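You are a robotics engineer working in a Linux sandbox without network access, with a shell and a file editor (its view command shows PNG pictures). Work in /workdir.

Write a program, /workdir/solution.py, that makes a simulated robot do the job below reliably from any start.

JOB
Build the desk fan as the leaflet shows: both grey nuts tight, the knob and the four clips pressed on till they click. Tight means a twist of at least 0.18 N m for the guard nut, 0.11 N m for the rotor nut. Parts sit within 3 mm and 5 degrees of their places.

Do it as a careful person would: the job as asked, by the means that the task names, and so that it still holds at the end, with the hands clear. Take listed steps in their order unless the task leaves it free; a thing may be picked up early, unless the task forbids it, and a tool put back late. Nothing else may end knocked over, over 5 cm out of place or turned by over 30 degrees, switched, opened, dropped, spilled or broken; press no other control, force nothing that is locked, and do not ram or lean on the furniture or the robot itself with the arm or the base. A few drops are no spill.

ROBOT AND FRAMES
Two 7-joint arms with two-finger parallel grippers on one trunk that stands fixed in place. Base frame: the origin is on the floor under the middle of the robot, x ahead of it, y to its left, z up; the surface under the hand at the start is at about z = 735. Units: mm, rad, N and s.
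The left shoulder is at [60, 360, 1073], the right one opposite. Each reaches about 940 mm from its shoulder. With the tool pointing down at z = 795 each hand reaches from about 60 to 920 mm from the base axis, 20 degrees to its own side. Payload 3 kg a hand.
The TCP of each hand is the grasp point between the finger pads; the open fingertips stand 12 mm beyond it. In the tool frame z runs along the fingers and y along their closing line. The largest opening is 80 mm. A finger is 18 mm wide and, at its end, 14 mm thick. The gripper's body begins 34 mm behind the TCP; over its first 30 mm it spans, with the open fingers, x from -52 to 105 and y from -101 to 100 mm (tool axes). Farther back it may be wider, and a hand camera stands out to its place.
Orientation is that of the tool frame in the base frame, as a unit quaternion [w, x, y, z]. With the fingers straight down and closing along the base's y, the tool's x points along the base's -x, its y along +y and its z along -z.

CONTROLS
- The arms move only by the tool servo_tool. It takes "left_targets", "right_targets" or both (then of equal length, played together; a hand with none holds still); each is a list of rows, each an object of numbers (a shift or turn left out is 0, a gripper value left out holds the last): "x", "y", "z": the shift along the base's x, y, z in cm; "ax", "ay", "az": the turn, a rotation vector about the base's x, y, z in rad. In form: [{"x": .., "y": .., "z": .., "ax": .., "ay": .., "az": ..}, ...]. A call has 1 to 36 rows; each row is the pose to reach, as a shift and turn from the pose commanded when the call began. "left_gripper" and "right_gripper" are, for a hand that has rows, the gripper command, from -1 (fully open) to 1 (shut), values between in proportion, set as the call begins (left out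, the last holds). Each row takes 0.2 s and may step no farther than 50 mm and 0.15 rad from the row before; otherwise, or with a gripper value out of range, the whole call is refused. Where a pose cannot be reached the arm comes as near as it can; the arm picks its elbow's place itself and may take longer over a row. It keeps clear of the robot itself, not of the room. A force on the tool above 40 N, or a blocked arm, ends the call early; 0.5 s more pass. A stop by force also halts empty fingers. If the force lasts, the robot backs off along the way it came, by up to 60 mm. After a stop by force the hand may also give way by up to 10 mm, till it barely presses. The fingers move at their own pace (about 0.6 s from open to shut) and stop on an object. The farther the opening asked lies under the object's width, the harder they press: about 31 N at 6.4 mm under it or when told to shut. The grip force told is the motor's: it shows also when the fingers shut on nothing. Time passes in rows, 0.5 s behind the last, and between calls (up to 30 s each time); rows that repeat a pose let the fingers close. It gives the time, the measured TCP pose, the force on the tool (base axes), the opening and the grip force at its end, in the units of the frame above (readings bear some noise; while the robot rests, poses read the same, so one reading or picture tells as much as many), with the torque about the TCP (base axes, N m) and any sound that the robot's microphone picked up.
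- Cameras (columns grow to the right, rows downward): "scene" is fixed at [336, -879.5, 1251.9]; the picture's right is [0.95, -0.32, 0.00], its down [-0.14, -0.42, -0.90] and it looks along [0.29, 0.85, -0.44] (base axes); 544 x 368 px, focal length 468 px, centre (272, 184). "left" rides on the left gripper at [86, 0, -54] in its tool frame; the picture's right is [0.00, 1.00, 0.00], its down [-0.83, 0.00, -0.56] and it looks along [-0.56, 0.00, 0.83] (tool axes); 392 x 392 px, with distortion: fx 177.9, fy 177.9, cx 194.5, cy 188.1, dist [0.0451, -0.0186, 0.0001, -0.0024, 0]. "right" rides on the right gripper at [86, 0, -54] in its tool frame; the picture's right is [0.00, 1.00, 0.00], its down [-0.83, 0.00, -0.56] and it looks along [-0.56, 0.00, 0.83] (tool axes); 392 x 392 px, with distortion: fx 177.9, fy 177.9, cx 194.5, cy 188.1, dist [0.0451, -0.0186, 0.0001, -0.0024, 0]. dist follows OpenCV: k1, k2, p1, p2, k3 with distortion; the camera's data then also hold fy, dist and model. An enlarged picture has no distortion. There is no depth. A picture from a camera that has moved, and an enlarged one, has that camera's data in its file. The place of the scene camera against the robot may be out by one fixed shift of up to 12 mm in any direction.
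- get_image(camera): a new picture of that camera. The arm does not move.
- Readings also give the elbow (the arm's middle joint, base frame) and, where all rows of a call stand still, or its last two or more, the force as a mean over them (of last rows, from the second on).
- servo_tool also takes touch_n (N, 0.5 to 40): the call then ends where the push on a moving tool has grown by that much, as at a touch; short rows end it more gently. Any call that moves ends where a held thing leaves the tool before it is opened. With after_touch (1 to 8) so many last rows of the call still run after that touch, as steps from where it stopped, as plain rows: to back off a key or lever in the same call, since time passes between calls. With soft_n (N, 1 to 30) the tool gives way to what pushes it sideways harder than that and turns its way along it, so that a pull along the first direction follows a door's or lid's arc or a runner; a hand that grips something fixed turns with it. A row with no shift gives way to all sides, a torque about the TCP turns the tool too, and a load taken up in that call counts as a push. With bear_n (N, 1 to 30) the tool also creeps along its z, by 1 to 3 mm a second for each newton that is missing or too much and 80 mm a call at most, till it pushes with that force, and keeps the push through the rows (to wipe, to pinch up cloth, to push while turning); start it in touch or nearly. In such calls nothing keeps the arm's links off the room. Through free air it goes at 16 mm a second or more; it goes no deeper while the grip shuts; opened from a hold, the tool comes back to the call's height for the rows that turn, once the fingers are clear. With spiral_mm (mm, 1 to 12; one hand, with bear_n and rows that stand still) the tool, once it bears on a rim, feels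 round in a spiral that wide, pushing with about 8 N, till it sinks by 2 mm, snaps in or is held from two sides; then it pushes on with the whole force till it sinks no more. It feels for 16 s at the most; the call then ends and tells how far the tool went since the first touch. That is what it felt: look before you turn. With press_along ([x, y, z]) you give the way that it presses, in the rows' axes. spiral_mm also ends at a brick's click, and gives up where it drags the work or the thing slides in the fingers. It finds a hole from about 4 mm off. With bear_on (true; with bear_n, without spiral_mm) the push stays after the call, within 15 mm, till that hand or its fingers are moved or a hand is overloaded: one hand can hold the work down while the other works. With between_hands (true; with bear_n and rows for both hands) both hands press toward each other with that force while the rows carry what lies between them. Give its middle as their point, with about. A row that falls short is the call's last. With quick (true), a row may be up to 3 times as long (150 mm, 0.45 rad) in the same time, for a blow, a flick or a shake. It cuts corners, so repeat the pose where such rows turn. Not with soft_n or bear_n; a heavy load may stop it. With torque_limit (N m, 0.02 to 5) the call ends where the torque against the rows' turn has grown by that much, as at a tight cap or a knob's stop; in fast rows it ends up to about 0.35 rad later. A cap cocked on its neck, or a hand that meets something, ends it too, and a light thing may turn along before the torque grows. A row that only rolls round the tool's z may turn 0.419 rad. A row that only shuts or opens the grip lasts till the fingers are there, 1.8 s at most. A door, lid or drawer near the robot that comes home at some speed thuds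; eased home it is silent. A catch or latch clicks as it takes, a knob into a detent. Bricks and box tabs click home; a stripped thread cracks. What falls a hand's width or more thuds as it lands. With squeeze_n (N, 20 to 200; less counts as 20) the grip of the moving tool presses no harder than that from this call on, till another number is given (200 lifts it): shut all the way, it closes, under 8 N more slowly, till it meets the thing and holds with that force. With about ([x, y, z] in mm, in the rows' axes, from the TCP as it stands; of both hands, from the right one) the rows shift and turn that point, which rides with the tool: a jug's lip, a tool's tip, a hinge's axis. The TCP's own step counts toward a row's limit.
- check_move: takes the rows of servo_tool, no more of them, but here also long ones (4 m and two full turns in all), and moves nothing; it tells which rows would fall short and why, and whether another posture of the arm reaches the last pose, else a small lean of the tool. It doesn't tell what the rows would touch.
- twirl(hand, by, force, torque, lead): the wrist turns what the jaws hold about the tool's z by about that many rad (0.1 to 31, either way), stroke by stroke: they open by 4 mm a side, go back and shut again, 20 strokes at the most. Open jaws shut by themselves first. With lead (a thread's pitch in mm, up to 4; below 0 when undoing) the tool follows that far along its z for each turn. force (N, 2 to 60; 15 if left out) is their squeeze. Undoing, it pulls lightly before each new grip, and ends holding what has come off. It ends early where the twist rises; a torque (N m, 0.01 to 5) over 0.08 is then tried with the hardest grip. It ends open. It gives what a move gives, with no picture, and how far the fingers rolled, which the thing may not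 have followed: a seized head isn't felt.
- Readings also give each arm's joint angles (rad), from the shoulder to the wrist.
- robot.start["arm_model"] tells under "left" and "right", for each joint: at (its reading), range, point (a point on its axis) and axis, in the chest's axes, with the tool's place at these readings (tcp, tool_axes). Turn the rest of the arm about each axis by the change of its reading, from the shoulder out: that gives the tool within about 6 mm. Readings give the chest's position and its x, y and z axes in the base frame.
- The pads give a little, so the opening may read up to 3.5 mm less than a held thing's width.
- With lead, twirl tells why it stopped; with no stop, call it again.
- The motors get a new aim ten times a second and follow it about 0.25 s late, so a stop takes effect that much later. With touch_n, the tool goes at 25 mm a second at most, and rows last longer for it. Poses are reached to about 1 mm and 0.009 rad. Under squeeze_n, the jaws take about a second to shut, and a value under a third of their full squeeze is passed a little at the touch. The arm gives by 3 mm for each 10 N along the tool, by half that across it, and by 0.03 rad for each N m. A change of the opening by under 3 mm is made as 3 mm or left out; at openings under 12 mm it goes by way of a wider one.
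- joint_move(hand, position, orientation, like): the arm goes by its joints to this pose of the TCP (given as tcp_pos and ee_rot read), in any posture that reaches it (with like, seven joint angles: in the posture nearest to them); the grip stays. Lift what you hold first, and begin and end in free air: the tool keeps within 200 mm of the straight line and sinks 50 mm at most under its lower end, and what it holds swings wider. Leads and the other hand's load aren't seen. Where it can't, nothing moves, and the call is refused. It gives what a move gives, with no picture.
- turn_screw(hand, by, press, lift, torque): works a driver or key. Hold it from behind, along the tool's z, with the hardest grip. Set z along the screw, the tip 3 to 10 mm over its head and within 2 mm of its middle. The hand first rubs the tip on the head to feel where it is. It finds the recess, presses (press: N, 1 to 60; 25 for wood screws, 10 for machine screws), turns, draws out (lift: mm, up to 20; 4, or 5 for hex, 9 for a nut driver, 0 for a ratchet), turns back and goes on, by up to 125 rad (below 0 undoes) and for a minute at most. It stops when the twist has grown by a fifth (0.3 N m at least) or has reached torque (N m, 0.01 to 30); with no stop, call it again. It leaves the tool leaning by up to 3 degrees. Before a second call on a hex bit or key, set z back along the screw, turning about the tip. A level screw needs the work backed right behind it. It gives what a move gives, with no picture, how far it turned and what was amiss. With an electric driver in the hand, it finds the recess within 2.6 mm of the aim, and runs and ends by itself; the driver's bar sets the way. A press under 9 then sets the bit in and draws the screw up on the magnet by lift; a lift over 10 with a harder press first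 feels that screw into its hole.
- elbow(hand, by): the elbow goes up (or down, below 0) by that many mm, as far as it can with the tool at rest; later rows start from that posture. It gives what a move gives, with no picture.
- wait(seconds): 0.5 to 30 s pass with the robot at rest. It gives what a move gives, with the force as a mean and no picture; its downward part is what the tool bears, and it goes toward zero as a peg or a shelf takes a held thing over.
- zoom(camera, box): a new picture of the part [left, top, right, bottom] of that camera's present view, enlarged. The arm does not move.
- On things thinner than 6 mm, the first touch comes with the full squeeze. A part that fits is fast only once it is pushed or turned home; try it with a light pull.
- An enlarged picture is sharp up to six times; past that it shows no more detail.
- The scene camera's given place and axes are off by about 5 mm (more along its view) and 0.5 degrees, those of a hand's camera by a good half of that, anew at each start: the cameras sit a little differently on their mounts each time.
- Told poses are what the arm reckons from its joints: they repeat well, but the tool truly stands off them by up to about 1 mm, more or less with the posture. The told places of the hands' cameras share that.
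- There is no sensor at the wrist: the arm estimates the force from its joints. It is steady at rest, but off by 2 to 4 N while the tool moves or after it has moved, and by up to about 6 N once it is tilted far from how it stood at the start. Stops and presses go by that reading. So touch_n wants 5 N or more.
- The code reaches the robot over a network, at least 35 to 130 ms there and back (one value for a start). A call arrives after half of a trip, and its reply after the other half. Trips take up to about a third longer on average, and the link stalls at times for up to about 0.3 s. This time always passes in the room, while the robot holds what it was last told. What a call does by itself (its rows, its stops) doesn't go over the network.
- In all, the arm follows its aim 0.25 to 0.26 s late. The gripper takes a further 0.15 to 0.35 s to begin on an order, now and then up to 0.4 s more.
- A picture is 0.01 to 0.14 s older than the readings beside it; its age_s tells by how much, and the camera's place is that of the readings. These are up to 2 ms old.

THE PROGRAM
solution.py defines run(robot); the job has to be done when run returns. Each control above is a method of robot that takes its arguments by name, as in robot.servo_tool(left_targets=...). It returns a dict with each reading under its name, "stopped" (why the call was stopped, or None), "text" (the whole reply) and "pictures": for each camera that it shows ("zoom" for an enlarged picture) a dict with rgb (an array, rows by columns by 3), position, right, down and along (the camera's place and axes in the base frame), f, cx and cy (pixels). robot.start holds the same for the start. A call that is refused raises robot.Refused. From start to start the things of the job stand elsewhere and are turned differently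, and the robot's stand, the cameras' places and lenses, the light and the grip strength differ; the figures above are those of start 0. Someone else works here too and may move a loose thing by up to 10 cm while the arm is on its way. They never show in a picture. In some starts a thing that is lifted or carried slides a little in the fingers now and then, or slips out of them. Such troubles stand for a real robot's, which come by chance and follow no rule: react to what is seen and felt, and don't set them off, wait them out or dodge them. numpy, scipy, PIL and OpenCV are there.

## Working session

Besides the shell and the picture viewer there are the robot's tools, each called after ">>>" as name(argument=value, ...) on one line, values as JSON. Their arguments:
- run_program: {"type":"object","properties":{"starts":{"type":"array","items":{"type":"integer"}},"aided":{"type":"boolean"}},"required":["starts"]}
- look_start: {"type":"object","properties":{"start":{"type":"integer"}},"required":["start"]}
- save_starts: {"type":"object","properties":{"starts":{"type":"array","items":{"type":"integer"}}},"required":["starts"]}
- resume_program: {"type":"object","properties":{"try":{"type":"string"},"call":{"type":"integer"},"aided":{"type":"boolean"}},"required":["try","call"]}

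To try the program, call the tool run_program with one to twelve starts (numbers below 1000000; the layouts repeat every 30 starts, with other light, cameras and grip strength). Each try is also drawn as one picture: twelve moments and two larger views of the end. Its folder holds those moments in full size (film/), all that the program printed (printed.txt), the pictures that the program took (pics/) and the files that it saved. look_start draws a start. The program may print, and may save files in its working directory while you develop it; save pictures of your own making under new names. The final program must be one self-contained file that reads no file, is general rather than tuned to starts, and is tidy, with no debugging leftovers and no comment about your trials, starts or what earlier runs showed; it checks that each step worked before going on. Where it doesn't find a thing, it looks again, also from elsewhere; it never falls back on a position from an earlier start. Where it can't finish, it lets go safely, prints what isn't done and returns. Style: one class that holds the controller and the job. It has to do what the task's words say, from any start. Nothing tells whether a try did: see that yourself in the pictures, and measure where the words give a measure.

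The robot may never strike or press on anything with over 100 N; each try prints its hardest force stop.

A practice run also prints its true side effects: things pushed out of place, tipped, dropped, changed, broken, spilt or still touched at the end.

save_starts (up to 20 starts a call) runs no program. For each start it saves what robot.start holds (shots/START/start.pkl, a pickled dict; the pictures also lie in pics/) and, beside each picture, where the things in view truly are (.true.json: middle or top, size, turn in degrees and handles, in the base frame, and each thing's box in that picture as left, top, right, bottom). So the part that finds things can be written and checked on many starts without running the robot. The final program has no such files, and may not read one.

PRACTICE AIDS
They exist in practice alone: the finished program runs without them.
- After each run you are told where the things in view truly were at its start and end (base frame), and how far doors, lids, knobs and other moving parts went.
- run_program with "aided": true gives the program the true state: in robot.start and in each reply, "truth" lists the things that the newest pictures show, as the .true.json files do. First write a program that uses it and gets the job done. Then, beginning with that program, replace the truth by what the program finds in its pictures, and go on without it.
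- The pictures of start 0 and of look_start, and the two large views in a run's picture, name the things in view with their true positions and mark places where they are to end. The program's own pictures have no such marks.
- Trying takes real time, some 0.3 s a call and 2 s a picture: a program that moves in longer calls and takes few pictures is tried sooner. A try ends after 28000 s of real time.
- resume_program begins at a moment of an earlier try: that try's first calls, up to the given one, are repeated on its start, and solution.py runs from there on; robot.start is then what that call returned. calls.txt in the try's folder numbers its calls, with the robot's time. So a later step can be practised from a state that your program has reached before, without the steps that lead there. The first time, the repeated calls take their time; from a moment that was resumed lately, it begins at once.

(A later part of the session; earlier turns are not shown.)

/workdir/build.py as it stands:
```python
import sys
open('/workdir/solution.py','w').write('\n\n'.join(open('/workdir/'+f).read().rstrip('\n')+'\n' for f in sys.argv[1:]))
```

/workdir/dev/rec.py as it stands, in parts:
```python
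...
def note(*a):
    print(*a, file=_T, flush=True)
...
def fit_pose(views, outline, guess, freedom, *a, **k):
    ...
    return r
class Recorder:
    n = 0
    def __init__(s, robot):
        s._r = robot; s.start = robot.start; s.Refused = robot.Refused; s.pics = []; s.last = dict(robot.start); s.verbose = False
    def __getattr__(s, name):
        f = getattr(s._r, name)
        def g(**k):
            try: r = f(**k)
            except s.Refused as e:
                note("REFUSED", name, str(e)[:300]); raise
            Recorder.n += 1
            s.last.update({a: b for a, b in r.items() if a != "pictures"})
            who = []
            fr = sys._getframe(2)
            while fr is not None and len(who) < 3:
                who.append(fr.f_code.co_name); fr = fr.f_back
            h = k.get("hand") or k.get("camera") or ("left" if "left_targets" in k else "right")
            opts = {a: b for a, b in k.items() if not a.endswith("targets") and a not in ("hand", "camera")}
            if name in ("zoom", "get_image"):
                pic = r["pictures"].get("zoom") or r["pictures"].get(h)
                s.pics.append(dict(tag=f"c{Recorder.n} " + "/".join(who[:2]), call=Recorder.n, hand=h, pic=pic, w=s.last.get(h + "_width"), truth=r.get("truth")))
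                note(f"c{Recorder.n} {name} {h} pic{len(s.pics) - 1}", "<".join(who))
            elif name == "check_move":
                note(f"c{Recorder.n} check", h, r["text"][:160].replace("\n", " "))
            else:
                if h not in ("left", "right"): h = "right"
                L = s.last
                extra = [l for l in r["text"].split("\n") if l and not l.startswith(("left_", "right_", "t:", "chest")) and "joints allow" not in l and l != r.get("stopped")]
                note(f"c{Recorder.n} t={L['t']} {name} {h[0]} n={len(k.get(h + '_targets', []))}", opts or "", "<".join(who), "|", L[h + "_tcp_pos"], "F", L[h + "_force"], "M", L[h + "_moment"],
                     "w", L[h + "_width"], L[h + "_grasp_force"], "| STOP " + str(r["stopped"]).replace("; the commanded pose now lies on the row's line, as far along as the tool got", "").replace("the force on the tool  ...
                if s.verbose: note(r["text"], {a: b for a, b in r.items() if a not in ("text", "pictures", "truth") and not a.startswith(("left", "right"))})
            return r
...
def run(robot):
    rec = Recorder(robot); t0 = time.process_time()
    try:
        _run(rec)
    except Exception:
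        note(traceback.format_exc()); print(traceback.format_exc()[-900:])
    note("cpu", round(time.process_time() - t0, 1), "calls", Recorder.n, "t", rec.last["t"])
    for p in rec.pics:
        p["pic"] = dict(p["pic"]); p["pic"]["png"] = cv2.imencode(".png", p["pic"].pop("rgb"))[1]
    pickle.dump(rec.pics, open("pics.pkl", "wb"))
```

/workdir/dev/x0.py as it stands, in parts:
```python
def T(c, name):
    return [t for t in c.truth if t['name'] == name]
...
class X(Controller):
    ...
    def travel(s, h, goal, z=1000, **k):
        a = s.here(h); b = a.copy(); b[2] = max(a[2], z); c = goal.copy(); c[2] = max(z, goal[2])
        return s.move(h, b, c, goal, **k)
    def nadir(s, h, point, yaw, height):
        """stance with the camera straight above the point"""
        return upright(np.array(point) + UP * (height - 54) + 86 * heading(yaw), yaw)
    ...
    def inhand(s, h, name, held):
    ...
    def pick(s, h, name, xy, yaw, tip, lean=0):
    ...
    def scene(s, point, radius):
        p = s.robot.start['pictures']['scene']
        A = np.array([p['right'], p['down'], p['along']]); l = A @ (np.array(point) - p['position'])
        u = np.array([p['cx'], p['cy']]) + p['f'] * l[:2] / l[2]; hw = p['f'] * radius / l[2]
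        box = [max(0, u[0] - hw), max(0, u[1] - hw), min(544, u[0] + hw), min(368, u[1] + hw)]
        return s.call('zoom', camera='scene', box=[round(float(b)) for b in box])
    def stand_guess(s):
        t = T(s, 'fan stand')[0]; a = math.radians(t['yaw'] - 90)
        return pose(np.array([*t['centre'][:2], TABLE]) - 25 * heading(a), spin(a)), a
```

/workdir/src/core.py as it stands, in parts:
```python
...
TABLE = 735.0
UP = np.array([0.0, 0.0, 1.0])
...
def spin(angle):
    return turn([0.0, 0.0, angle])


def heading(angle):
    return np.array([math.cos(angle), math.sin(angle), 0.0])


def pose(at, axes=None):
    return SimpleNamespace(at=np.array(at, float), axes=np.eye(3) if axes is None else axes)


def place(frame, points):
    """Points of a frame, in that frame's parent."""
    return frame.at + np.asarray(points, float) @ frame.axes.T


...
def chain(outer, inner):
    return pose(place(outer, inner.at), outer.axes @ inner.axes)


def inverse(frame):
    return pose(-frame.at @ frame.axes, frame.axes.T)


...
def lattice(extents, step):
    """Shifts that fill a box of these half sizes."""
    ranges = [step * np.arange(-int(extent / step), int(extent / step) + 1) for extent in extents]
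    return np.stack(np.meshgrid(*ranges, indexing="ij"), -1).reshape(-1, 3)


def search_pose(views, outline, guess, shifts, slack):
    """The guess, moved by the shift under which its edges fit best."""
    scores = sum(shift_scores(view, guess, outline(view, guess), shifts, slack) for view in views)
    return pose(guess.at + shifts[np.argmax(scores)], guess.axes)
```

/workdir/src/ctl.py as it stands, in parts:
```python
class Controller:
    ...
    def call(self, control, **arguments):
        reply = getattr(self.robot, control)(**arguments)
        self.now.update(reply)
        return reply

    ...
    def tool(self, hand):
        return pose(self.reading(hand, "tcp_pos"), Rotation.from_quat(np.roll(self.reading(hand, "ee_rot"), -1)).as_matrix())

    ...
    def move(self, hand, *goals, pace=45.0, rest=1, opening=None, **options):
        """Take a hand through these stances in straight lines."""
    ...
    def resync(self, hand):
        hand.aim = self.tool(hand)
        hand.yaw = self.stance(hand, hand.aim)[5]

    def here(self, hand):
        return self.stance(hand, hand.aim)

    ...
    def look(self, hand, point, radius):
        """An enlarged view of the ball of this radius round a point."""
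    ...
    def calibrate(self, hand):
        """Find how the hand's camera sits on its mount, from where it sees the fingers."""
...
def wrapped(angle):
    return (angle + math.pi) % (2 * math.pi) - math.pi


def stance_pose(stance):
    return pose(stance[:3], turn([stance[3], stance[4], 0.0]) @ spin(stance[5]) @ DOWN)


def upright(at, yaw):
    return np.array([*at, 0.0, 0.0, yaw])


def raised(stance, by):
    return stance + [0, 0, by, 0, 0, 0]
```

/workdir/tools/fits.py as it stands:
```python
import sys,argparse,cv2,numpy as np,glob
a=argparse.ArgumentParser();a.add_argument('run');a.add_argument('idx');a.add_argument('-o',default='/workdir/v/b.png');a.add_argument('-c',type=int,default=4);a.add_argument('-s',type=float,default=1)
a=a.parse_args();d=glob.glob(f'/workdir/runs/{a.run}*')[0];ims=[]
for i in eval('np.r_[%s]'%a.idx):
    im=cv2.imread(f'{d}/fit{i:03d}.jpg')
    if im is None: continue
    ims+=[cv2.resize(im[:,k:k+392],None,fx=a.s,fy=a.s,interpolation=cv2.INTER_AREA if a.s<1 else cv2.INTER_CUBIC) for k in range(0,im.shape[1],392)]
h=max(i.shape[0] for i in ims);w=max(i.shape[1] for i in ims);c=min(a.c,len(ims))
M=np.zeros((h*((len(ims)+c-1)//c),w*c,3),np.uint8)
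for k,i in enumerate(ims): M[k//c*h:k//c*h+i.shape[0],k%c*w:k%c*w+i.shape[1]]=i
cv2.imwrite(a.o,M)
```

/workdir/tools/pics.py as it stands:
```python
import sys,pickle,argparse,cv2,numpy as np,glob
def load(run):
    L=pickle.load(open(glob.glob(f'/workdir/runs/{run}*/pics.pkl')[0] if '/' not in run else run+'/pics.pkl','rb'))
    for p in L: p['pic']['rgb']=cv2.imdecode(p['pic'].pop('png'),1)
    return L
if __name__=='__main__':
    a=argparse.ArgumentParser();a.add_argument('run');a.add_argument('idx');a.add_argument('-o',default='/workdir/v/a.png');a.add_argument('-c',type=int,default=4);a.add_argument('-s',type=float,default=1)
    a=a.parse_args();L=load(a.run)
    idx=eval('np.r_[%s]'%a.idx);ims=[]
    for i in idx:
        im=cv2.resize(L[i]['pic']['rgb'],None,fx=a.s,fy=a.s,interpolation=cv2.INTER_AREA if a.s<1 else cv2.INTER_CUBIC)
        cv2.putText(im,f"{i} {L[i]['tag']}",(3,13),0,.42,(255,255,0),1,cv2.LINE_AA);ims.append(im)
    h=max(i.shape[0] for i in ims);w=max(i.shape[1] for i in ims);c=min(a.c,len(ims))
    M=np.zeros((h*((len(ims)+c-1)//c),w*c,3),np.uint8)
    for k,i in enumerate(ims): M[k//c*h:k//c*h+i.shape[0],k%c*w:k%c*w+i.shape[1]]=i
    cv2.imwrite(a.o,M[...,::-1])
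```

View /workdir/v/b.png

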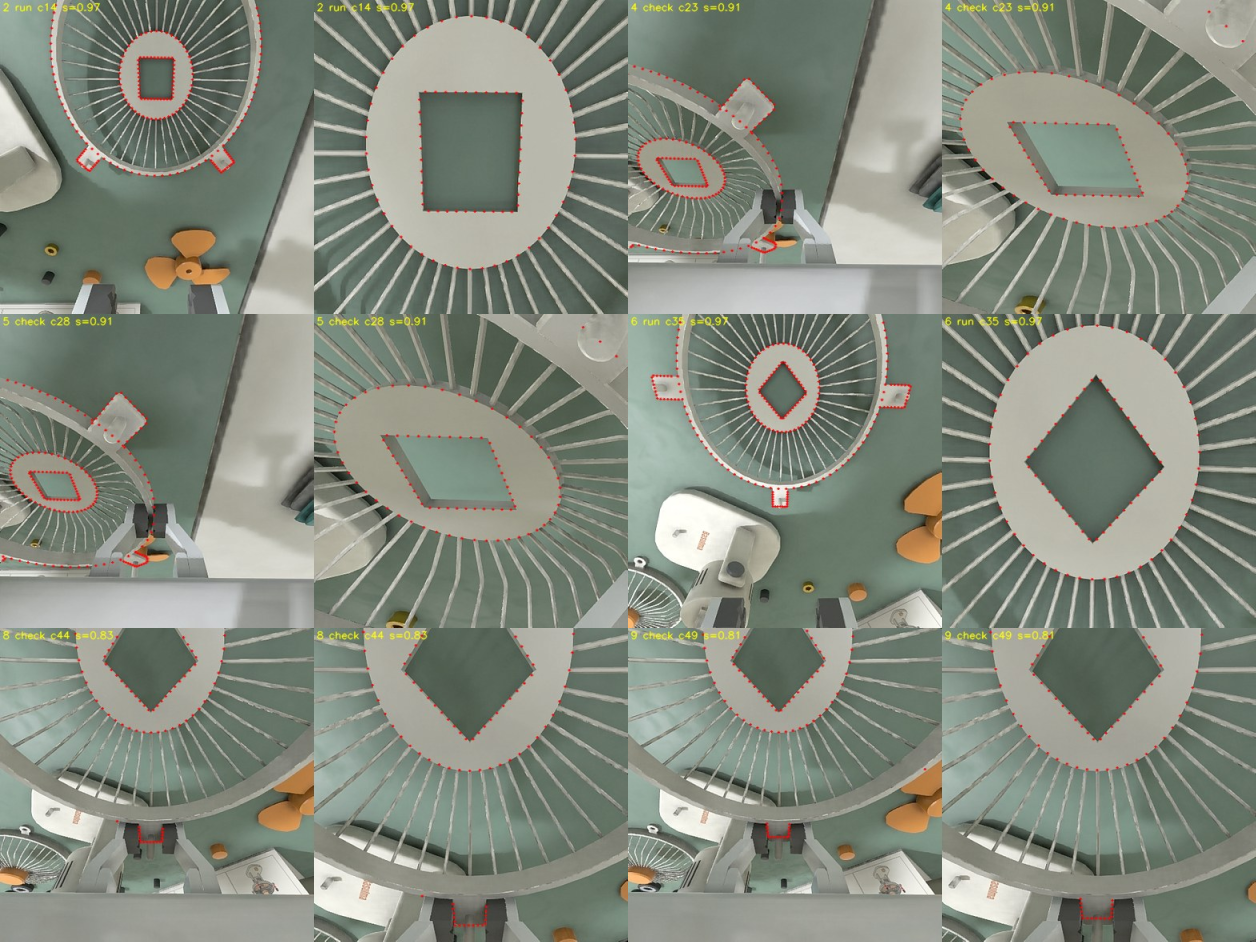

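```bash
cd /workdir && python - <<'EOF'
s=open('dev/rec.py').read()
s=s.replace('''        s._r = robot; s.start = robot.start; s.Refused = robot.Refused; s.pics = []; s.last = dict(robot.start); s.verbose = False
''','''        s._r = robot; s.start = robot.start; s.Refused = robot.Refused; s.pics = []; s.verbose = False; s.old = []
        if globals().get("REPLAY"):
            s.old = [(n, k, _unpack(r)) for n, k, r in pickle.load(open(REPLAY[0] + "/replies.pkl", "rb"))[:REPLAY[1] + 1]]
            s.start = s.old.pop(0)[2]
        s.last = dict(s.start); s.replies = [("start", {}, _pack(s.start))]
''')
s=s.replace('''            try: r = f(**k)
            except s.Refused as e:
                note("REFUSED", name, str(e)[:300]); raise
            Recorder.n += 1
''','''            if s.old:
                n, _, r = s.old.pop(0)
                assert n == name, f"replay mismatch at call {Recorder.n + 1}: {n} vs {name}"
                if not s.old: note("---- replay ends with the next call ----")
            else:
                try: r = f(**k)
                except s.Refused as e:
                    note("REFUSED", name, str(e)[:300]); raise
            Recorder.n += 1
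            s.replies.append((name, k, _pack(r)))
''')
s=s.replace("class Recorder:",'''def _pack(r):
    r = dict(r); r["pictures"] = {n: {**p, "rgb": cv2.imencode(".png", p["rgb"])[1]} for n, p in r.get("pictures", {}).items()}
    return r
def _unpack(r):
    r = dict(r); r["pictures"] = {n: {**p, "rgb": cv2.imdecode(p["rgb"], 1)} for n, p in r["pictures"].items()}
    return r
class Recorder:''')
s=s.replace('''                pic = r["pictures"].get("zoom") or r["pictures"].get(h)
                s.pics.append(dict(tag=f"c{Recorder.n} " + "/".join(who[:2]), call=Recorder.n, hand=h, pic=pic, w=s.last.get(h + "_width"), truth=r.get("truth")))
                note(f"c{Recorder.n} {name} {h} pic{len(s.pics) - 1}", "<".join(who))''','''                note(f"c{Recorder.n} {name} {h}", "<".join(who))''')
s=s[:s.index("    for p in rec.pics:")]+'''    pickle.dump(rec.replies, open("replies.pkl", "wb"))\n'''
s=s.replace('''"M", L[h + "_moment"],''','''"M", L[h + "_moment"],''')
s=s.replace('''h = k.get("hand") or k.get("camera") or ("left" if "left_targets" in k else "right")''','''h = k.get("hand") or k.get("camera") or ("left" if "left_targets" in k else "right" if "right_targets" in k else s.last.get("_h", "right")); s.last["_h"] = h''')
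open('dev/rec.py','w').write(s)
open('build.py','w').write('''import sys,glob
files=[a for a in sys.argv[1:] if ':' not in a]
t='\\n\\n'.join(open('/workdir/'+f).read().rstrip('\\n')+'\\n' for f in files)
for a in sys.argv[1:]:
    if ':' in a:
        r,n=a.split(':');t+=f"REPLAY=({glob.glob('/workdir/runs/'+r+'*')[0]!r},{n})\\n"
compile(t,'s','exec');open('/workdir/solution.py','w').write(t);print('built')
''')
open('tools/pics.py','w').write('''import sys,pickle,argparse,cv2,numpy as np,glob
def load(run):
    return pickle.load(open(glob.glob(f'/workdir/runs/{run}*/replies.pkl')[0],'rb'))
def picture(L,i):
    p=dict(list(L[i][2]['pictures'].values())[0]);p['rgb']=cv2.imdecode(p['rgb'],1);return p
if __name__=='__main__':
    a=argparse.ArgumentParser();a.add_argument('run');a.add_argument('idx');a.add_argument('-o',default='/workdir/v/a.png');a.add_argument('-c',type=int,default=4);a.add_argument('-s',type=float,default=1)
    a=a.parse_args();L=load(a.run);ims=[]
    for i in eval('np.r_[%s]'%a.idx):
        if i>=len(L) or not L[i][2]['pictures']: continue
        im=picture(L,i)['rgb'];k=a.s*392/im.shape[1]
        im=cv2.resize(im,None,fx=k,fy=k,interpolation=cv2.INTER_AREA if k<1 else cv2.INTER_CUBIC)
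        cv2.putText(im,f"c{i}",(3,13),0,.42,(255,255,0),1,cv2.LINE_AA);ims.append(im)
    h=max(i.shape[0] for i in ims);w=max(i.shape[1] for i in ims);c=min(a.c,len(ims))
    M=np.zeros((h*((len(ims)+c-1)//c),w*c,3),np.uint8)
    for k,i in enumerate(ims): M[k//c*h:k//c*h+i.shape[0],k%c*w:k%c*w+i.shape[1]]=i
    cv2.imwrite(a.o,M[...,::-1])
''')
s=open('dev/x0.py').read()
s+='''
    def head(s, h, st, yaw, height=150, outline=head_outline):
        s.travel(h, s.nadir(h, st.at + UP * 128, yaw, height), z=985, rest=2)
        vs = [s.look(h, st.at + UP * 135, 40), s.look(h, st.at + UP * 178, 14)]
        g = search_pose(vs, outline, st, lattice((4, 4, 0), .5), .6)
        return fit_pose(vs, outline, g, [2, 2, .7, 0, 0, .03], (1.5, 1, .7, .5, .5))
    def lower(s, h, g, depth, touch=7, pace=2):
        """g: stance just above first contact"""
        s.move(h, raised(g, 10), rest=0)
        s.move(h, g, pace=3, rest=1)
        e = s.tool(h).at - g[:3]; e[2] = 0
        note('   lag', e)
        g = g - [*e, 0, 0, 0]
        s.move(h, g, raised(g, -depth), pace=pace, touch_n=touch)
        return g
'''
open('dev/x0.py','w').write(s)
EOF
cat > dev/x3.py <<'EOF'
def run(robot):
    s = X(robot); R, L = s.hands['right'], s.hands['left']
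    note(s.calibrate(R), R.mount.at)
    s.move(R, upright([420, -430, 1040], 0))
    note(s.calibrate(L), L.mount.at)
    st, a = s.stand_guess()
    t = T(s, 'bowl guard')[0]; b = math.radians(t['yaw'])
    bw = pose([*t['centre'][:2], TABLE], spin(b))
    yaw = wrapped(b - math.pi / 2)
    s.travel(L, s.nadir(L, bw.at, yaw, 250), opening=36)
    vs = [s.look(L, bw.at + UP * 20, 120), s.look(L, bw.at, 45)]
    bw = search_pose(vs, bowl_outline, bw, lattice((8, 8, 0), 1), 1)
    bw = fit_pose(vs, bowl_outline, bw, [3, 3, .5, 0, 0, .05], (3, 2, 1.2, .8, .6))
    g = upright(bw.at + UP * 37 + 84 * heading(yaw + math.pi / 2), yaw)
    s.move(L, raised(g, 60), rest=0)
    s.move(L, g, pace=10, rest=2, touch_n=10)
    held = chain(inverse(s.tool(L)), bw)
    s.move(L, opening=0, rest=5)
    st = s.head(L, st, yaw + .3, 170)
    g = chain(s.tool(L), held)
    vs = [s.look(L, g.at + UP * 20, 120), s.look(L, g.at, 45)]
    f = fit_pose(vs, bowl_outline, g, [2, 2, .5, .01, .01, .05], (3, 2, 1.2, .8, .6))
    held = chain(inverse(vs[0].tool), f)
    sa = math.atan2(st.axes[1, 0], st.axes[0, 0]); ba = math.atan2(f.axes[1, 0], f.axes[0, 0])
    yaw = s.here(L)[5] + wrapped(4 * (sa - ba)) / 4
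    def over(h, point, yaw, held):
        return upright(np.array(point) - stance_pose(upright([0, 0, 0], yaw)).axes @ held.at, yaw)
    s.move(L, over(L, st.at + UP * 195, yaw, held), rest=0)
    s.move(L, over(L, st.at + UP * 145, yaw, held), pace=10, touch_n=8)
    s.look(L, st.at + UP * 140, 50)
    g = s.lower(L, over(L, st.at + UP * 131, yaw, held), 9, pace=1)
    note('   BOWL bottom', chain(s.tool(L), held).at - st.at)
    s.look(L, st.at + UP * 130, 45); s.scene(st.at + UP * 140, 120)
    s.move(L, opening=26, rest=4)
    s.move(L, raised(s.here(L), 70))
    s.look(L, st.at + UP * 130, 45)
    s.travel(L, upright([420, 430, 1040], 0))
    # guard nut
    held = s.pick(R, 'guard nut', T(s, 'guard nut')[0]['centre'], 0, 6)
    st = s.head(R, st, 0.3)
    s.move(R, over(R, st.at + UP * 192, .3, held), rest=1)
    s.inhand(R, 'guard nut', held)
    g = s.lower(R, over(R, st.at + UP * 143, .3, held), 12, pace=1)
    note('   NUT bottom', chain(s.tool(R), held).at - st.at)
    s.look(R, st.at + UP * 140, 45)
    robot.verbose = False
    for k in range(3):
        r = s.call('twirl', hand='right', by=3, force=15, torque=0.2, lead=1.5)
        s.look(R, st.at + UP * 140, 45)
        note([(t['centre'], t['yaw']) for t in s.now.get('truth', []) if t['name'] in ('guard nut', 'fan stand')])
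    s.resync(R)
    s.move(R, raised(s.here(R), 70))
EOF
python build.py src/core.py src/models.py src/ctl.py dev/x0.py dev/x3.py dev/rec.py
```

```text
built
```

>>> run_program(starts=[0], aided=true)

```text
start 0: the program ran to its end; ended at 124 s after 59 calls; force stops 0; side effects: none; picture: runs/010_start0/film.png
truly, at the start (base frame, mm): fan stand middle [539.0, -105.0, 826.0], turned -73.0 degrees; bowl guard middle [483.0, 82.0, 760.0], turned 89.0 degrees; shaft spacer middle [699.0, -83.0, 739.0], turned -29.0 degrees; fan rotor middle [729.0, 125.0, 746.0], turned -78.0 degrees; domed guard middle [505.0, -319.0, 758.0], turned 63.0 degrees; speed knob middle [764.0, -32.0, 743.0], turned 39.0 degrees; guard nut middle [688.0, -374.0, 741.0], turned 177.0 degrees; rotor nut middle [752.0, -335.0, 743.0], turned 126.0 degrees; guard clip middle [784.0, -221.0, 744.0], turned -161.0 degrees; guard clip middle [760.0, -106.0, 744.0], turned -167.0 degrees; guard clip middle [659.0, -147.0, 744.0], turned 16.0 degrees; guard clip middle [721.0, -448.0, 744.0], turned -110.0 degrees; suitcase wheel middle [550.0, -499.0, 741.0], turned -90.0 degrees; suitcase wheel middle [636.0, -499.0, 741.0], turned -90.0 degrees; suitcase wheel middle [550.0, -585.0, 741.0], turned -90.0 degrees; suitcase wheel middle [636.0, -585.0, 741.0], turned -90.0 degrees
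truly, at the end (base frame, mm): fan stand middle [539.0, -105.0, 826.0], turned -73.0 degrees; bowl guard middle [559.0, -98.0, 887.0], turned 107.0 degrees; shaft spacer middle [699.0, -83.0, 739.0], turned -29.0 degrees; fan rotor middle [729.0, 125.0, 746.0], turned -78.0 degrees; domed guard middle [505.0, -319.0, 758.0], turned 63.0 degrees; speed knob middle [764.0, -32.0, 743.0], turned 39.0 degrees; guard nut middle [563.0, -97.0, 875.0], turned 37.0 degrees; rotor nut middle [752.0, -335.0, 743.0], turned 126.0 degrees; guard clip middle [784.0, -221.0, 744.0], turned -161.0 degrees; guard clip middle [760.0, -106.0, 744.0], turned -167.0 degrees; guard clip middle [659.0, -147.0, 744.0], turned 16.0 degrees; guard clip middle [721.0, -448.0, 744.0], turned -110.0 degrees; folded teal t-shirt middle [508.0, 470.0, 766.0], turned -89.0 degrees; folded grey t-shirt middle [500.0, 462.0, 745.0], turned -91.0 degrees; brush tray middle [307.0, 465.0, 744.0], turned -90.0 degrees; desk fan leaflet middle [934.0, -165.0, 868.0], turned -90.0 degrees
```

```bash
cd /workdir && grep -v " zoom " runs/010_start0/trace.txt | tail -n +12 | cut -c1-450
```

```text
c17 t=14.4 servo_tool l n=5 {'left_gripper': 1.0} move<run<run | [484.1, 166.2, 772.0] F [0.1, -0.6, -0.5] M [0.06, -0.07, 0.02] w 3.5 30.5  | 
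c18 t=18.0 servo_tool l n=15  move<travel<head | [645.6, -73.9, 979.1] F [-1.4, -2.2, 0.9] M [0.33, -0.12, 0.11] w 3.5 31.2  | 
  fit003 head at [562.43 -97.32 735.25] moved [-0.97 -0.63  0.25] turn(deg) [0.   0.   0.23] support 0.61
  fit004 run at [ 667.13 -153.75  941.69] moved [-1.67  0.74 -0.49] turn(deg) [ 0.26  0.09 -0.89] support 0.66
c23 t=19.6 servo_tool l n=3  move<run<run | [536.2, -18.0, 967.0] F [-0.9, -0.5, -2.7] M [-0.12, -0.11, 0.04] w 3.2 31.6  | 
c24 t=22.3 servo_tool l n=6 {'touch_n': 8} move<run<run | [536.7, -17.8, 917.5] F [-1.2, -1.0, -0.3] M [0.05, -0.05, -0.03] w 3.2 31.3  | 
c26 t=23.2 servo_tool l n=1  move<lower<run | [536.9, -17.9, 912.6] F [-0.3, -1.2, -0.1] M [0.12, 0.08, -0.06] w 3.2 30.7  | 
c27 t=24.8 servo_tool l n=5  move<lower<run | [536.5, -18.5, 903.2] F [-0.9, 0.0, 1.1] M [0.01, 0.05, -0.09] w 3.2 31.2  | 
   lag [-0.31 -0.39  0.  ]
c28 t=27.5 servo_tool l n=11 {'touch_n': 7} move<lower<run | [537.2, -17.7, 896.3] F [-0.3, 0.5, 6.0] M [-0.23, 0.14, 0.09] w 3.5 30.9  | 
   BOWL bottom [  0.47   0.26 124.3 ]
c31 t=29.9 servo_tool l n=4 {'left_gripper': 0.35} move<run<run | [537.1, -17.9, 895.9] F [0.3, -1.0, 1.8] M [-0.11, 0.13, 0.04] w 26.2 0.0  | 
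c32 t=31.0 servo_tool l n=3  move<run<run | [536.5, -17.6, 964.7] F [-0.2, -1.0, 2.2] M [0.14, 0.06, -0.03] w 26.2 0.1  | 
c34 t=34.3 servo_tool l n=13  move<travel<run | [419.2, 430.5, 1039.7] F [-0.9, -1.4, 1.8] M [0.17, -0.16, 0.0] w 26.2 0.0  | 
c35 t=37.7 servo_tool r n=14 {'right_gripper': -0.8350000000000002} move<travel<spot | [749.1, -374.2, 811.0] F [-0.9, 0.3, 1.4] M [-0.11, -0.16, 0.25] w 73.0 0.0  | 
c37 t=39.0 servo_tool r n=3  move<spot<pick | [687.9, -373.9, 790.4] F [-1.0, 0.9, 2.2] M [0.07, -0.21, 0.04] w 73.0 0.0  | 
  fit005 spot at [ 688.93 -373.8   733.98] moved [-0.07  0.2  -1.02] turn(deg) [-0.  0. -0.] support 0.82
c39 t=40.6 servo_tool r n=5  move<pick<run | [688.9, -373.3, 752.1] F [-1.6, 0.7, 1.5] M [-0.2, -0.22, 0.03] w 73.0 0.0  | 
c40 t=42.6 servo_tool r n=5 {'right_gripper': 1.0} move<pick<run | [688.9, -373.3, 752.1] F [-1.5, 0.8, 1.5] M [-0.19, -0.22, 0.02] w 48.6 30.8  | 
  fit006 inhand at [ 690.06 -373.45  733.3 ] moved [1.11 0.   0.  ] turn(deg) [ 0.1  -0.96  0.  ] support 0.80
  in hand [-1.14 -0.   18.11] was [-0.03  0.   18.12] axis [  0.96  -0.1  -57.29]
c42 t=43.8 servo_tool r n=3  move<pick<run | [689.1, -373.8, 792.2] F [-3.1, 1.6, 1.9] M [-0.27, -0.53, 0.05] w 48.6 31.0  | 
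  fit007 inhand at [ 690.2 -373.8  773.4] moved [ 1.14 -0.02  0.  ] turn(deg) [-0.09 -0.89  0.  ] support 0.84
  in hand [-1.17 -0.03 18.11] was [-0.03  0.   18.12] axis [  0.89   0.09 -57.29]
c44 t=47.5 servo_tool r n=15  move<travel<head | [644.3, -71.9, 959.3] F [-2.1, 1.2, 0.1] M [-0.11, -0.53, 0.18] w 48.6 31.0  | 
  fit008 head at [562.53 -97.48 734.77] moved [ 0.1  -0.16 -0.48] turn(deg) [-0.    0.   -0.03] support 0.64
c47 t=48.9 servo_tool r n=3  move<run<run | [562.1, -97.7, 944.9] F [-0.7, 0.6, 0.3] M [-0.12, -0.26, -0.03] w 48.6 30.6  | 
  fit009 inhand at [563.35 -97.2  925.99] moved [1.07 0.36 0.01] turn(deg) [ 0.1  -0.54 -0.  ] support 0.75
  in hand [-1.16  0.03 18.11] was [-0.03  0.   18.12] axis [  0.55   0.06 -57.29]
c49 t=49.7 servo_tool r n=1  move<lower<run | [562.7, -97.3, 906.0] F [-2.6, 0.3, 2.0] M [0.04, -0.34, -0.1] w 48.6 31.5  | 
c50 t=51.3 servo_tool r n=5  move<lower<run | [562.7, -97.1, 896.2] F [-1.6, 0.6, 0.8] M [-0.01, -0.32, -0.05] w 48.6 30.7  | 
   lag [0.2  0.39 0.  ]
c51 t=54.7 servo_tool r n=14 {'touch_n': 7} move<lower<run | [563.1, -97.1, 888.2] F [-2.5, -0.5, 0.3] M [-0.11, -0.46, -0.03] w 48.6 30.9 | STOP stopped in row 14 (right hand): touch | 
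   NUT bottom [  0.64   0.4  135.31]
c53 t=72.3 twirl r n=0 {'by': 3, 'force': 15, 'torque': 0.2, 'lead': 1.5} run<run<<module> | [563.1, -97.3, 887.4] F [-2.4, 1.0, 1.6] M [-0.05, -0.34, -0.1] w 74.2 0.1  | fingers rolled: 3.002 strokes: 3
[([539.0, -105.0, 826.0], -73.0), ([563.0, -97.0, 876.0], 21.0)]
c55 t=98.0 twirl r n=0 {'by': 3, 'force': 15, 'torque': 0.2, 'lead': 1.5} run<run<<module> | [562.2, -96.9, 886.9] F [-1.3, -0.3, 0.8] M [-0.04, -0.35, 0.12] w 73.9 0.0  | fingers rolled: 3.002 strokes: 3
[([539.0, -105.0, 826.0], -73.0), ([563.0, -97.0, 876.0], -151.0)]
c57 t=123.2 twirl r n=0 {'by': 3, 'force': 15, 'torque': 0.2, 'lead': 1.5} run<run<<module> | [563.0, -97.4, 886.9] F [-3.0, 2.5, 0.5] M [-0.38, -0.31, -0.02] w 73.9 0.2  | fingers rolled: 3.002 strokes: 3
[([539.0, -105.0, 826.0], -73.0), ([563.0, -97.0, 875.0], 37.0)]
c59 t=124.4 servo_tool r n=3  move<run<run | [562.8, -97.5, 956.8] F [-3.6, 1.6, 0.7] M [-0.26, -0.41, 0.27] w 73.9 0.0  | 
cpu 0.9 calls 59 t 124.4
```

```bash
cd /workdir && python tools/pics.py 010 25,29,30,33,45,52,54,58 -s 1; python tools/fits.py 010 3,4,5,7 -s .8; python - <<'EOF'
import sys;sys.path.insert(0,'/workdir/tools')
from pics import *
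L=load('010')
for i,(n,k,r) in enumerate(L):
    if r['pictures'] and i>20: print(i,[(t['name'],t['centre'],t['yaw'],t['tilt']) for t in r.get('truth',[]) if t['name'] in('bowl guard','guard nut')])
EOF
```

```text
21 [('bowl guard', [667.0, -155.0, 966.0], 104.0, 0), ('guard nut', [688.0, -374.0, 741.0], 177.0, 0)]
22 [('bowl guard', [667.0, -155.0, 966.0], 104.0, 0), ('guard nut', [688.0, -374.0, 741.0], 177.0, 0)]
25 [('bowl guard', [560.0, -98.0, 903.0], 103.0, 1), ('guard nut', [688.0, -374.0, 741.0], 177.0, 0)]
29 [('bowl guard', [560.0, -98.0, 890.0], 103.0, 5), ('guard nut', [688.0, -374.0, 741.0], 177.0, 0)]
30 [('bowl guard', [560.0, -98.0, 890.0], 103.0, 5), ('guard nut', [688.0, -374.0, 741.0], 177.0, 0)]
33 [('bowl guard', [559.0, -103.0, 888.0], 104.0, 7), ('guard nut', [688.0, -374.0, 741.0], 177.0, 0)]
36 [('bowl guard', [559.0, -103.0, 888.0], 104.0, 7), ('guard nut', [688.0, -374.0, 741.0], 177.0, 0)]
38 [('bowl guard', [559.0, -103.0, 888.0], 104.0, 7), ('guard nut', [688.0, -374.0, 741.0], 177.0, 0)]
41 [('bowl guard', [559.0, -103.0, 888.0], 104.0, 7), ('guard nut', [688.0, -374.0, 741.0], 177.0, 0)]
43 [('bowl guard', [559.0, -103.0, 888.0], 104.0, 7), ('guard nut', [689.0, -374.0, 781.0], 177.0, 0)]
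45 [('bowl guard', [559.0, -103.0, 888.0], 104.0, 7), ('guard nut', [644.0, -72.0, 948.0], -166.0, 0)]
46 [('bowl guard', [559.0, -103.0, 888.0], 104.0, 7), ('guard nut', [644.0, -72.0, 948.0], -166.0, 0)]
48 [('bowl guard', [559.0, -103.0, 888.0], 104.0, 7), ('guard nut', [562.0, -98.0, 933.0], -166.0, 0)]
52 [('bowl guard', [560.0, -103.0, 888.0], 104.0, 7), ('guard nut', [563.0, -97.0, 877.0], -166.0, 0)]
54 [('bowl guard', [559.0, -100.0, 888.0], 100.0, 5), ('guard nut', [563.0, -97.0, 876.0], 21.0, 0)]
56 [('bowl guard', [559.0, -98.0, 887.0], 107.0, 5), ('guard nut', [563.0, -97.0, 876.0], -151.0, 0)]
58 [('bowl guard', [559.0, -98.0, 887.0], 107.0, 5), ('guard nut', [563.0, -97.0, 875.0], 37.0, 0)]
```

View /workdir/v/a.png

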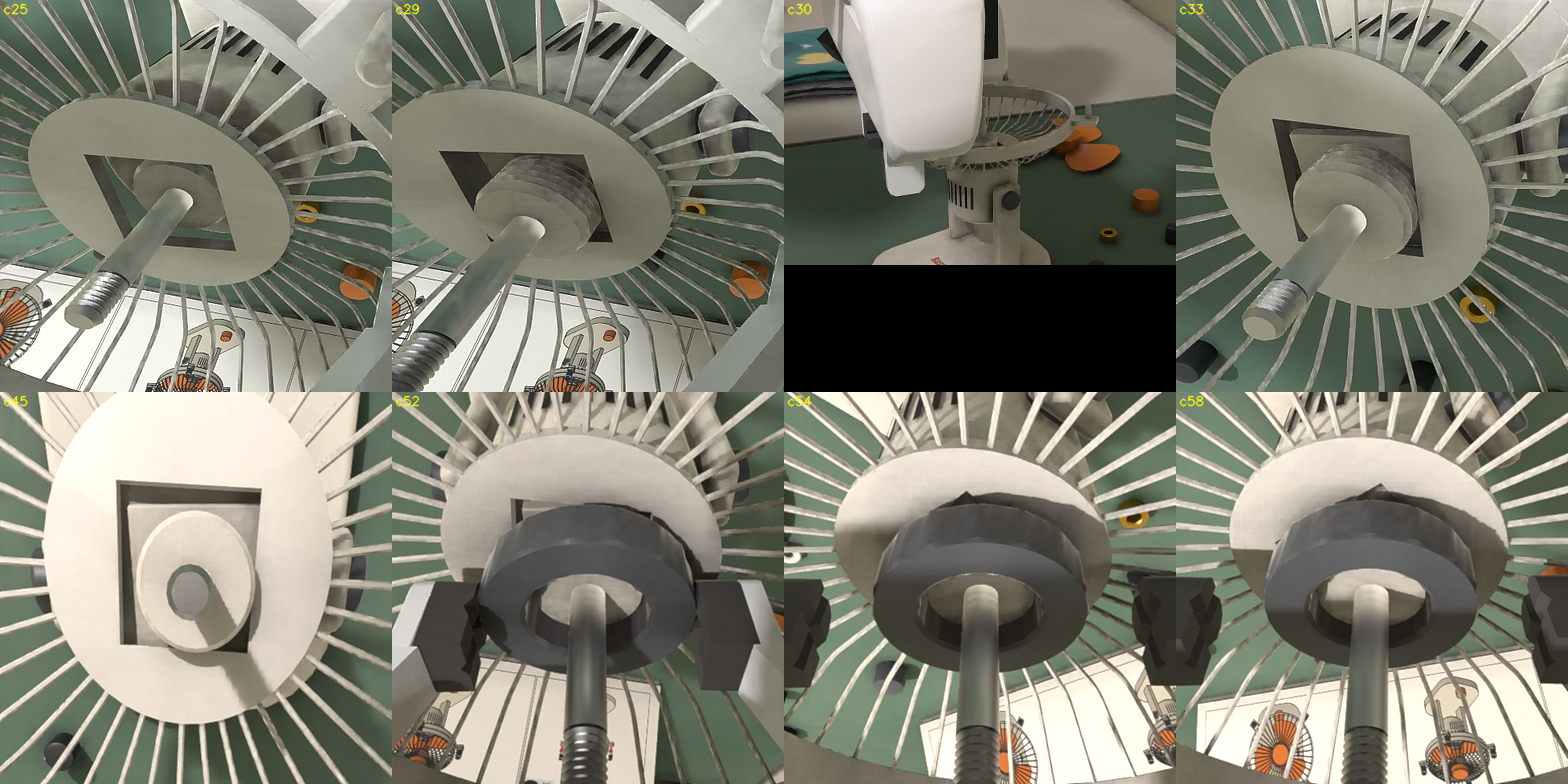

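View /workdir/v/b.png

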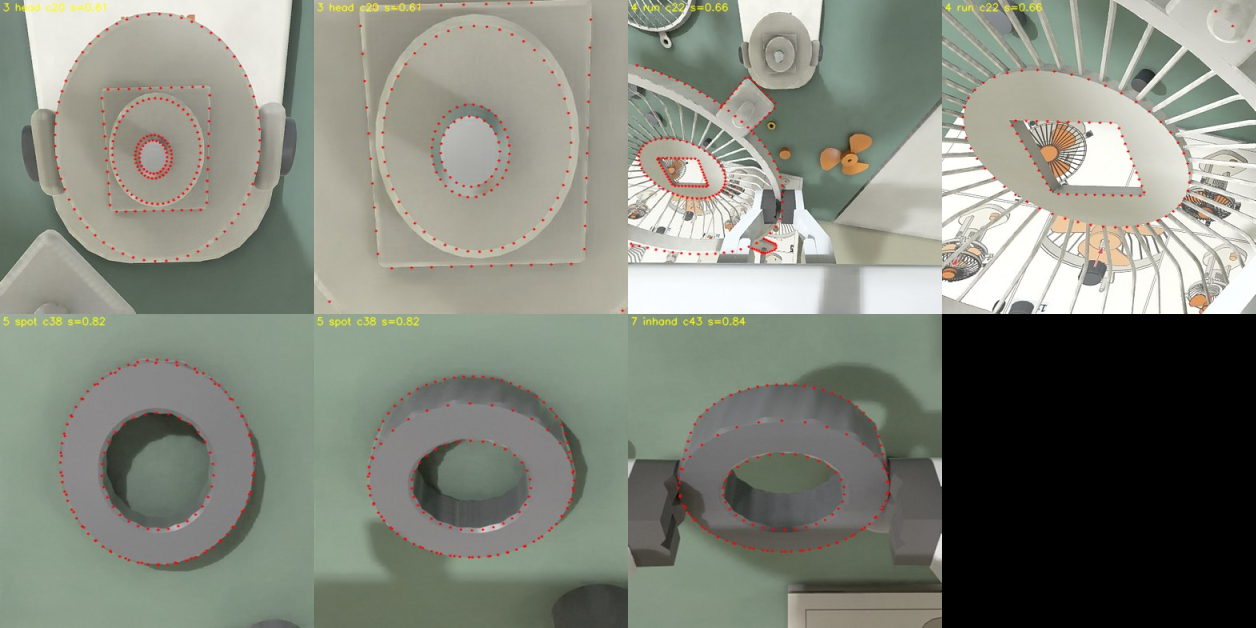

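```bash
cd /workdir && cat > dev/x2.py <<'EOF'
def run(robot):
    s = X(robot); R, L = s.hands['right'], s.hands['left']
    s.move(R, upright([420, -430, 1040], 0))
    note(s.calibrate(L), L.mount.at)
    t = T(s, 'bowl guard')[0]; b = math.radians(t['yaw'])
    bw = pose([*t['centre'][:2], TABLE], spin(b))
    yaw = wrapped(b - math.pi / 2)
    s.travel(L, s.nadir(L, bw.at, yaw, 250), opening=26)
    vs = [s.look(L, bw.at + UP * 20, 120), s.look(L, bw.at, 45)]
    bw = search_pose(vs, bowl_outline, bw, lattice((8, 8, 0), 1), 1)
    bw = fit_pose(vs, bowl_outline, bw, [3, 3, .5, 0, 0, .05], (3, 2, 1.2, .8, .6))
    ang = lambda f: math.atan2(f.axes[1, 0], f.axes[0, 0])
    def check(g):
        vs = [s.look(L, g.at + UP * 20, 120), s.look(L, g.at, 45)]
        return fit_pose(vs, bowl_outline, g, [3, 3, 1, .02, .02, .1], (6, 4, 3, 2, 1.2, .8, .6))
    for phi in (0, 2, 4, 6, 8, 10, 12, 14):
        yaw = wrapped(ang(bw) - math.pi / 2 + math.radians(phi))
        g = upright(bw.at + UP * 37 + 84 * heading(yaw + math.pi / 2), yaw)
        s.move(L, raised(g, 30), g, pace=25, rest=2)
        held = chain(inverse(s.tool(L)), bw)
        s.move(L, opening=0, rest=5)
        s.move(L, raised(g, 50), raised(g, 50) + [-40, 0, 0, 0, 0, 0], raised(g, 50), raised(g, 50) + [-40, 0, 0, 0, 0, 0], raised(g, 20), rest=2)
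        g0 = chain(s.tool(L), held); f = check(g0)
        note('   PHI', phi, 'turned', round(math.degrees(wrapped(ang(f) - ang(g0))), 2), 'w', s.now['left_width'])
        held = chain(inverse(s.tool(L)), f)
        s.move(L, g, pace=10)
        bw = chain(s.tool(L), held)
        s.move(L, opening=26, rest=4)
        bw = check(bw); bw = pose([*bw.at[:2], TABLE], spin(ang(bw)))
    s.look(L, place(s.tool(L), [40, 10, 5]), 40)
    s.move(L, raised(g, 60))
    s.look(L, g[:3], 40)
EOF
python build.py src/core.py src/models.py src/ctl.py dev/x0.py dev/x2.py dev/rec.py
```

```text
built
```

>>> run_program(starts=[0])

```text
start 0: the program ran to its end; ended at 4 s after 6 calls; force stops 0; side effects: none; picture: runs/011_start0/film.png
truly, at the start (base frame, mm): fan stand middle [539.0, -105.0, 826.0], turned -73.0 degrees; bowl guard middle [483.0, 82.0, 760.0], turned 89.0 degrees; shaft spacer middle [699.0, -83.0, 739.0], turned -29.0 degrees; fan rotor middle [729.0, 125.0, 746.0], turned -78.0 degrees; domed guard middle [505.0, -319.0, 758.0], turned 63.0 degrees; speed knob middle [764.0, -32.0, 743.0], turned 39.0 degrees; guard nut middle [688.0, -374.0, 741.0], turned 177.0 degrees; rotor nut middle [752.0, -335.0, 743.0], turned 126.0 degrees; guard clip middle [784.0, -221.0, 744.0], turned -161.0 degrees; guard clip middle [760.0, -106.0, 744.0], turned -167.0 degrees; guard clip middle [659.0, -147.0, 744.0], turned 16.0 degrees; guard clip middle [721.0, -448.0, 744.0], turned -110.0 degrees; suitcase wheel middle [550.0, -499.0, 741.0], turned -90.0 degrees; suitcase wheel middle [636.0, -499.0, 741.0], turned -90.0 degrees; suitcase wheel middle [550.0, -585.0, 741.0], turned -90.0 degrees; suitcase wheel middle [636.0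, -585.0, 741.0], turned -90.0 degrees
truly, at the end (base frame, mm): fan stand middle [539.0, -105.0, 826.0], turned -73.0 degrees; bowl guard middle [483.0, 82.0, 760.0], turned 89.0 degrees; shaft spacer middle [699.0, -83.0, 739.0], turned -29.0 degrees; fan rotor middle [729.0, 125.0, 746.0], turned -78.0 degrees; domed guard middle [505.0, -319.0, 758.0], turned 63.0 degrees; speed knob middle [764.0, -32.0, 743.0], turned 39.0 degrees; guard nut middle [688.0, -374.0, 741.0], turned 177.0 degrees; rotor nut middle [752.0, -335.0, 743.0], turned 126.0 degrees; guard clip middle [784.0, -221.0, 744.0], turned -161.0 degrees; guard clip middle [760.0, -106.0, 744.0], turned -167.0 degrees; guard clip middle [659.0, -147.0, 744.0], turned 16.0 degrees; guard clip middle [721.0, -448.0, 744.0], turned -110.0 degrees; suitcase wheel middle [550.0, -499.0, 741.0], turned -90.0 degrees; suitcase wheel middle [550.0, -585.0, 741.0], turned -90.0 degrees; suitcase wheel middle [636.0, -499.0, 741.0], turned -90.0 degrees; suitcase wheel middle [636.0, -585.0, 741.0], turned -90.0 degrees
Traceback (most recent call last):
  File "solution.py", line 666, in run
    _run(rec)
    ~~~~^^^^^
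  File "solution.py", line 557, in run
    t = T(s, 'bowl guard')[0]; b = math.radians(t['yaw'])
        ~~~~~~~~~~~~~~~~~~^^^
IndexError: list index out of range
```

>>> run_program(starts=[0], aided=true)

```text
start 0: the program ran to its end; ended at 83 s after 84 calls; force stops 0; side effects: none; picture: runs/012_start0/film.png
truly, at the start (base frame, mm): fan stand middle [539.0, -105.0, 826.0], turned -73.0 degrees; bowl guard middle [483.0, 82.0, 760.0], turned 89.0 degrees; shaft spacer middle [699.0, -83.0, 739.0], turned -29.0 degrees; fan rotor middle [729.0, 125.0, 746.0], turned -78.0 degrees; domed guard middle [505.0, -319.0, 758.0], turned 63.0 degrees; speed knob middle [764.0, -32.0, 743.0], turned 39.0 degrees; guard nut middle [688.0, -374.0, 741.0], turned 177.0 degrees; rotor nut middle [752.0, -335.0, 743.0], turned 126.0 degrees; guard clip middle [784.0, -221.0, 744.0], turned -161.0 degrees; guard clip middle [760.0, -106.0, 744.0], turned -167.0 degrees; guard clip middle [659.0, -147.0, 744.0], turned 16.0 degrees; guard clip middle [721.0, -448.0, 744.0], turned -110.0 degrees; suitcase wheel middle [550.0, -499.0, 741.0], turned -90.0 degrees; suitcase wheel middle [636.0, -499.0, 741.0], turned -90.0 degrees; suitcase wheel middle [550.0, -585.0, 741.0], turned -90.0 degrees; suitcase wheel middle [636.0, -585.0, 741.0], turned -90.0 degrees
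truly, at the end (base frame, mm): fan stand middle [539.0, -105.0, 826.0], turned -73.0 degrees; bowl guard middle [466.0, 87.0, 760.0], turned 76.0 degrees; shaft spacer middle [699.0, -83.0, 739.0], turned -29.0 degrees; fan rotor middle [729.0, 125.0, 746.0], turned -78.0 degrees; domed guard middle [505.0, -319.0, 758.0], turned 63.0 degrees; speed knob middle [764.0, -32.0, 743.0], turned 39.0 degrees; guard nut middle [688.0, -374.0, 741.0], turned 177.0 degrees; rotor nut middle [752.0, -335.0, 743.0], turned 126.0 degrees; guard clip middle [784.0, -221.0, 744.0], turned -161.0 degrees; guard clip middle [760.0, -106.0, 744.0], turned -167.0 degrees; guard clip middle [659.0, -147.0, 744.0], turned 16.0 degrees; guard clip middle [721.0, -448.0, 744.0], turned -110.0 degrees; folded grey t-shirt middle [500.0, 462.0, 745.0], turned -91.0 degrees; folded teal t-shirt middle [508.0, 470.0, 766.0], turned -89.0 degrees; suitcase wheel middle [550.0, -499.0, 741.0], turned -90.0 degrees; brush tray middle [307.0, 465.0, 744.0], turned -90.0 degrees
```

```bash
cd /workdir && grep -E "PHI|fit0|STOP|Error" runs/012_start0/trace.txt | cut -c1-200; tail -1 runs/012_start0/trace.txt; python tools/pics.py 012 70:90
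```

```text
  fit000 calibrate at [-2.97 -2.4   2.97] moved [ 0.1  -0.4   0.22] turn(deg) [-0.31  0.06  0.06] support 1.00
  fit001 run at [483.25  82.   735.14] moved [0.25 0.   0.14] turn(deg) [-0.   -0.   -0.24] support 0.97
  fit002 check at [482.53  82.53 754.97] moved [-0.35  0.78 -0.33] turn(deg) [-0.02  0.08 -0.58] support 0.86
   PHI 0 turned -0.58 w 3.5
  fit003 check at [482.19  82.53 735.09] moved [-0.61 -0.03  0.35] turn(deg) [-0.07 -0.03 -0.15] support 0.91
  fit004 check at [479.27  83.26 754.9 ] moved [-3.33  0.79 -0.06] turn(deg) [-0.05 -0.02 -2.26] support 0.91
   PHI 2 turned -2.26 w 3.2
  fit005 check at [479.09  82.74 735.14] moved [-0.47 -0.85 -0.23] turn(deg) [-0.05  0.1  -0.01] support 0.91
  fit006 check at [473.01  84.02 753.83] moved [-5.88  1.01 -0.9 ] turn(deg) [ 0.59  0.05 -4.18] support 0.89
   PHI 4 turned -4.18 w 2.6
  fit007 check at [473.55  84.09 735.04] moved [ 0.14 -0.26  0.74] turn(deg) [-0.62  0.    0.01] support 0.91
  fit008 check at [466.69  86.28 754.05] moved [-6.82  1.76 -1.22] turn(deg) [ 0.87  0.15 -4.83] support 0.89
   PHI 6 turned -4.83 w 1.9
  fit009 check at [466.21  85.66 735.17] moved [ 0.02 -0.54  0.55] turn(deg) [-0.68 -0.19 -0.39] support 0.91
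  fit010 check at [465.52  85.82 754.16] moved [-0.99  0.08 -0.37] turn(deg) [ 0.76 -0.06 -0.92] support 0.24
   PHI 8 turned -0.92 w 1.6
  fit011 check at [462.09  84.19 735.02] moved [-3.05 -0.99 -0.59] turn(deg) [-0.6   0.07 -2.14] support 0.89
  fit012 check at [461.05  86.11 754.23] moved [-0.66  1.85 -1.55] turn(deg) [ 1.05  0.   -0.74] support 0.88
   PHI 10 turned -0.75 w 1.9
  fit013 check at [460.91  85.33 734.88] moved [-0.12 -0.48  1.06] turn(deg) [-0.95 -0.1   0.02] support 0.91
  fit014 check at [462.2   87.22 752.96] moved [ 1.5   1.61 -0.68] turn(deg) [0.86 0.02 1.01] support 0.87
   PHI 12 turned 1.01 w 1.9
  fit015 check at [462.39  85.98 734.83] moved [ 0.09 -0.83  0.98] turn(deg) [-1.   -0.03 -0.06] support 0.91
  fit016 check at [466.37  87.97 753.22] moved [ 3.76  2.02 -1.12] turn(deg) [0.86 0.01 2.79] support 0.87
   PHI 14 turned 2.79 w 1.9
  fit017 check at [466.55  86.79 735.04] moved [ 0.31 -1.2   1.25] turn(deg) [-0.87 -0.11 -0.02] support 0.88
cpu 1.3 calls 84 t 83.1
```

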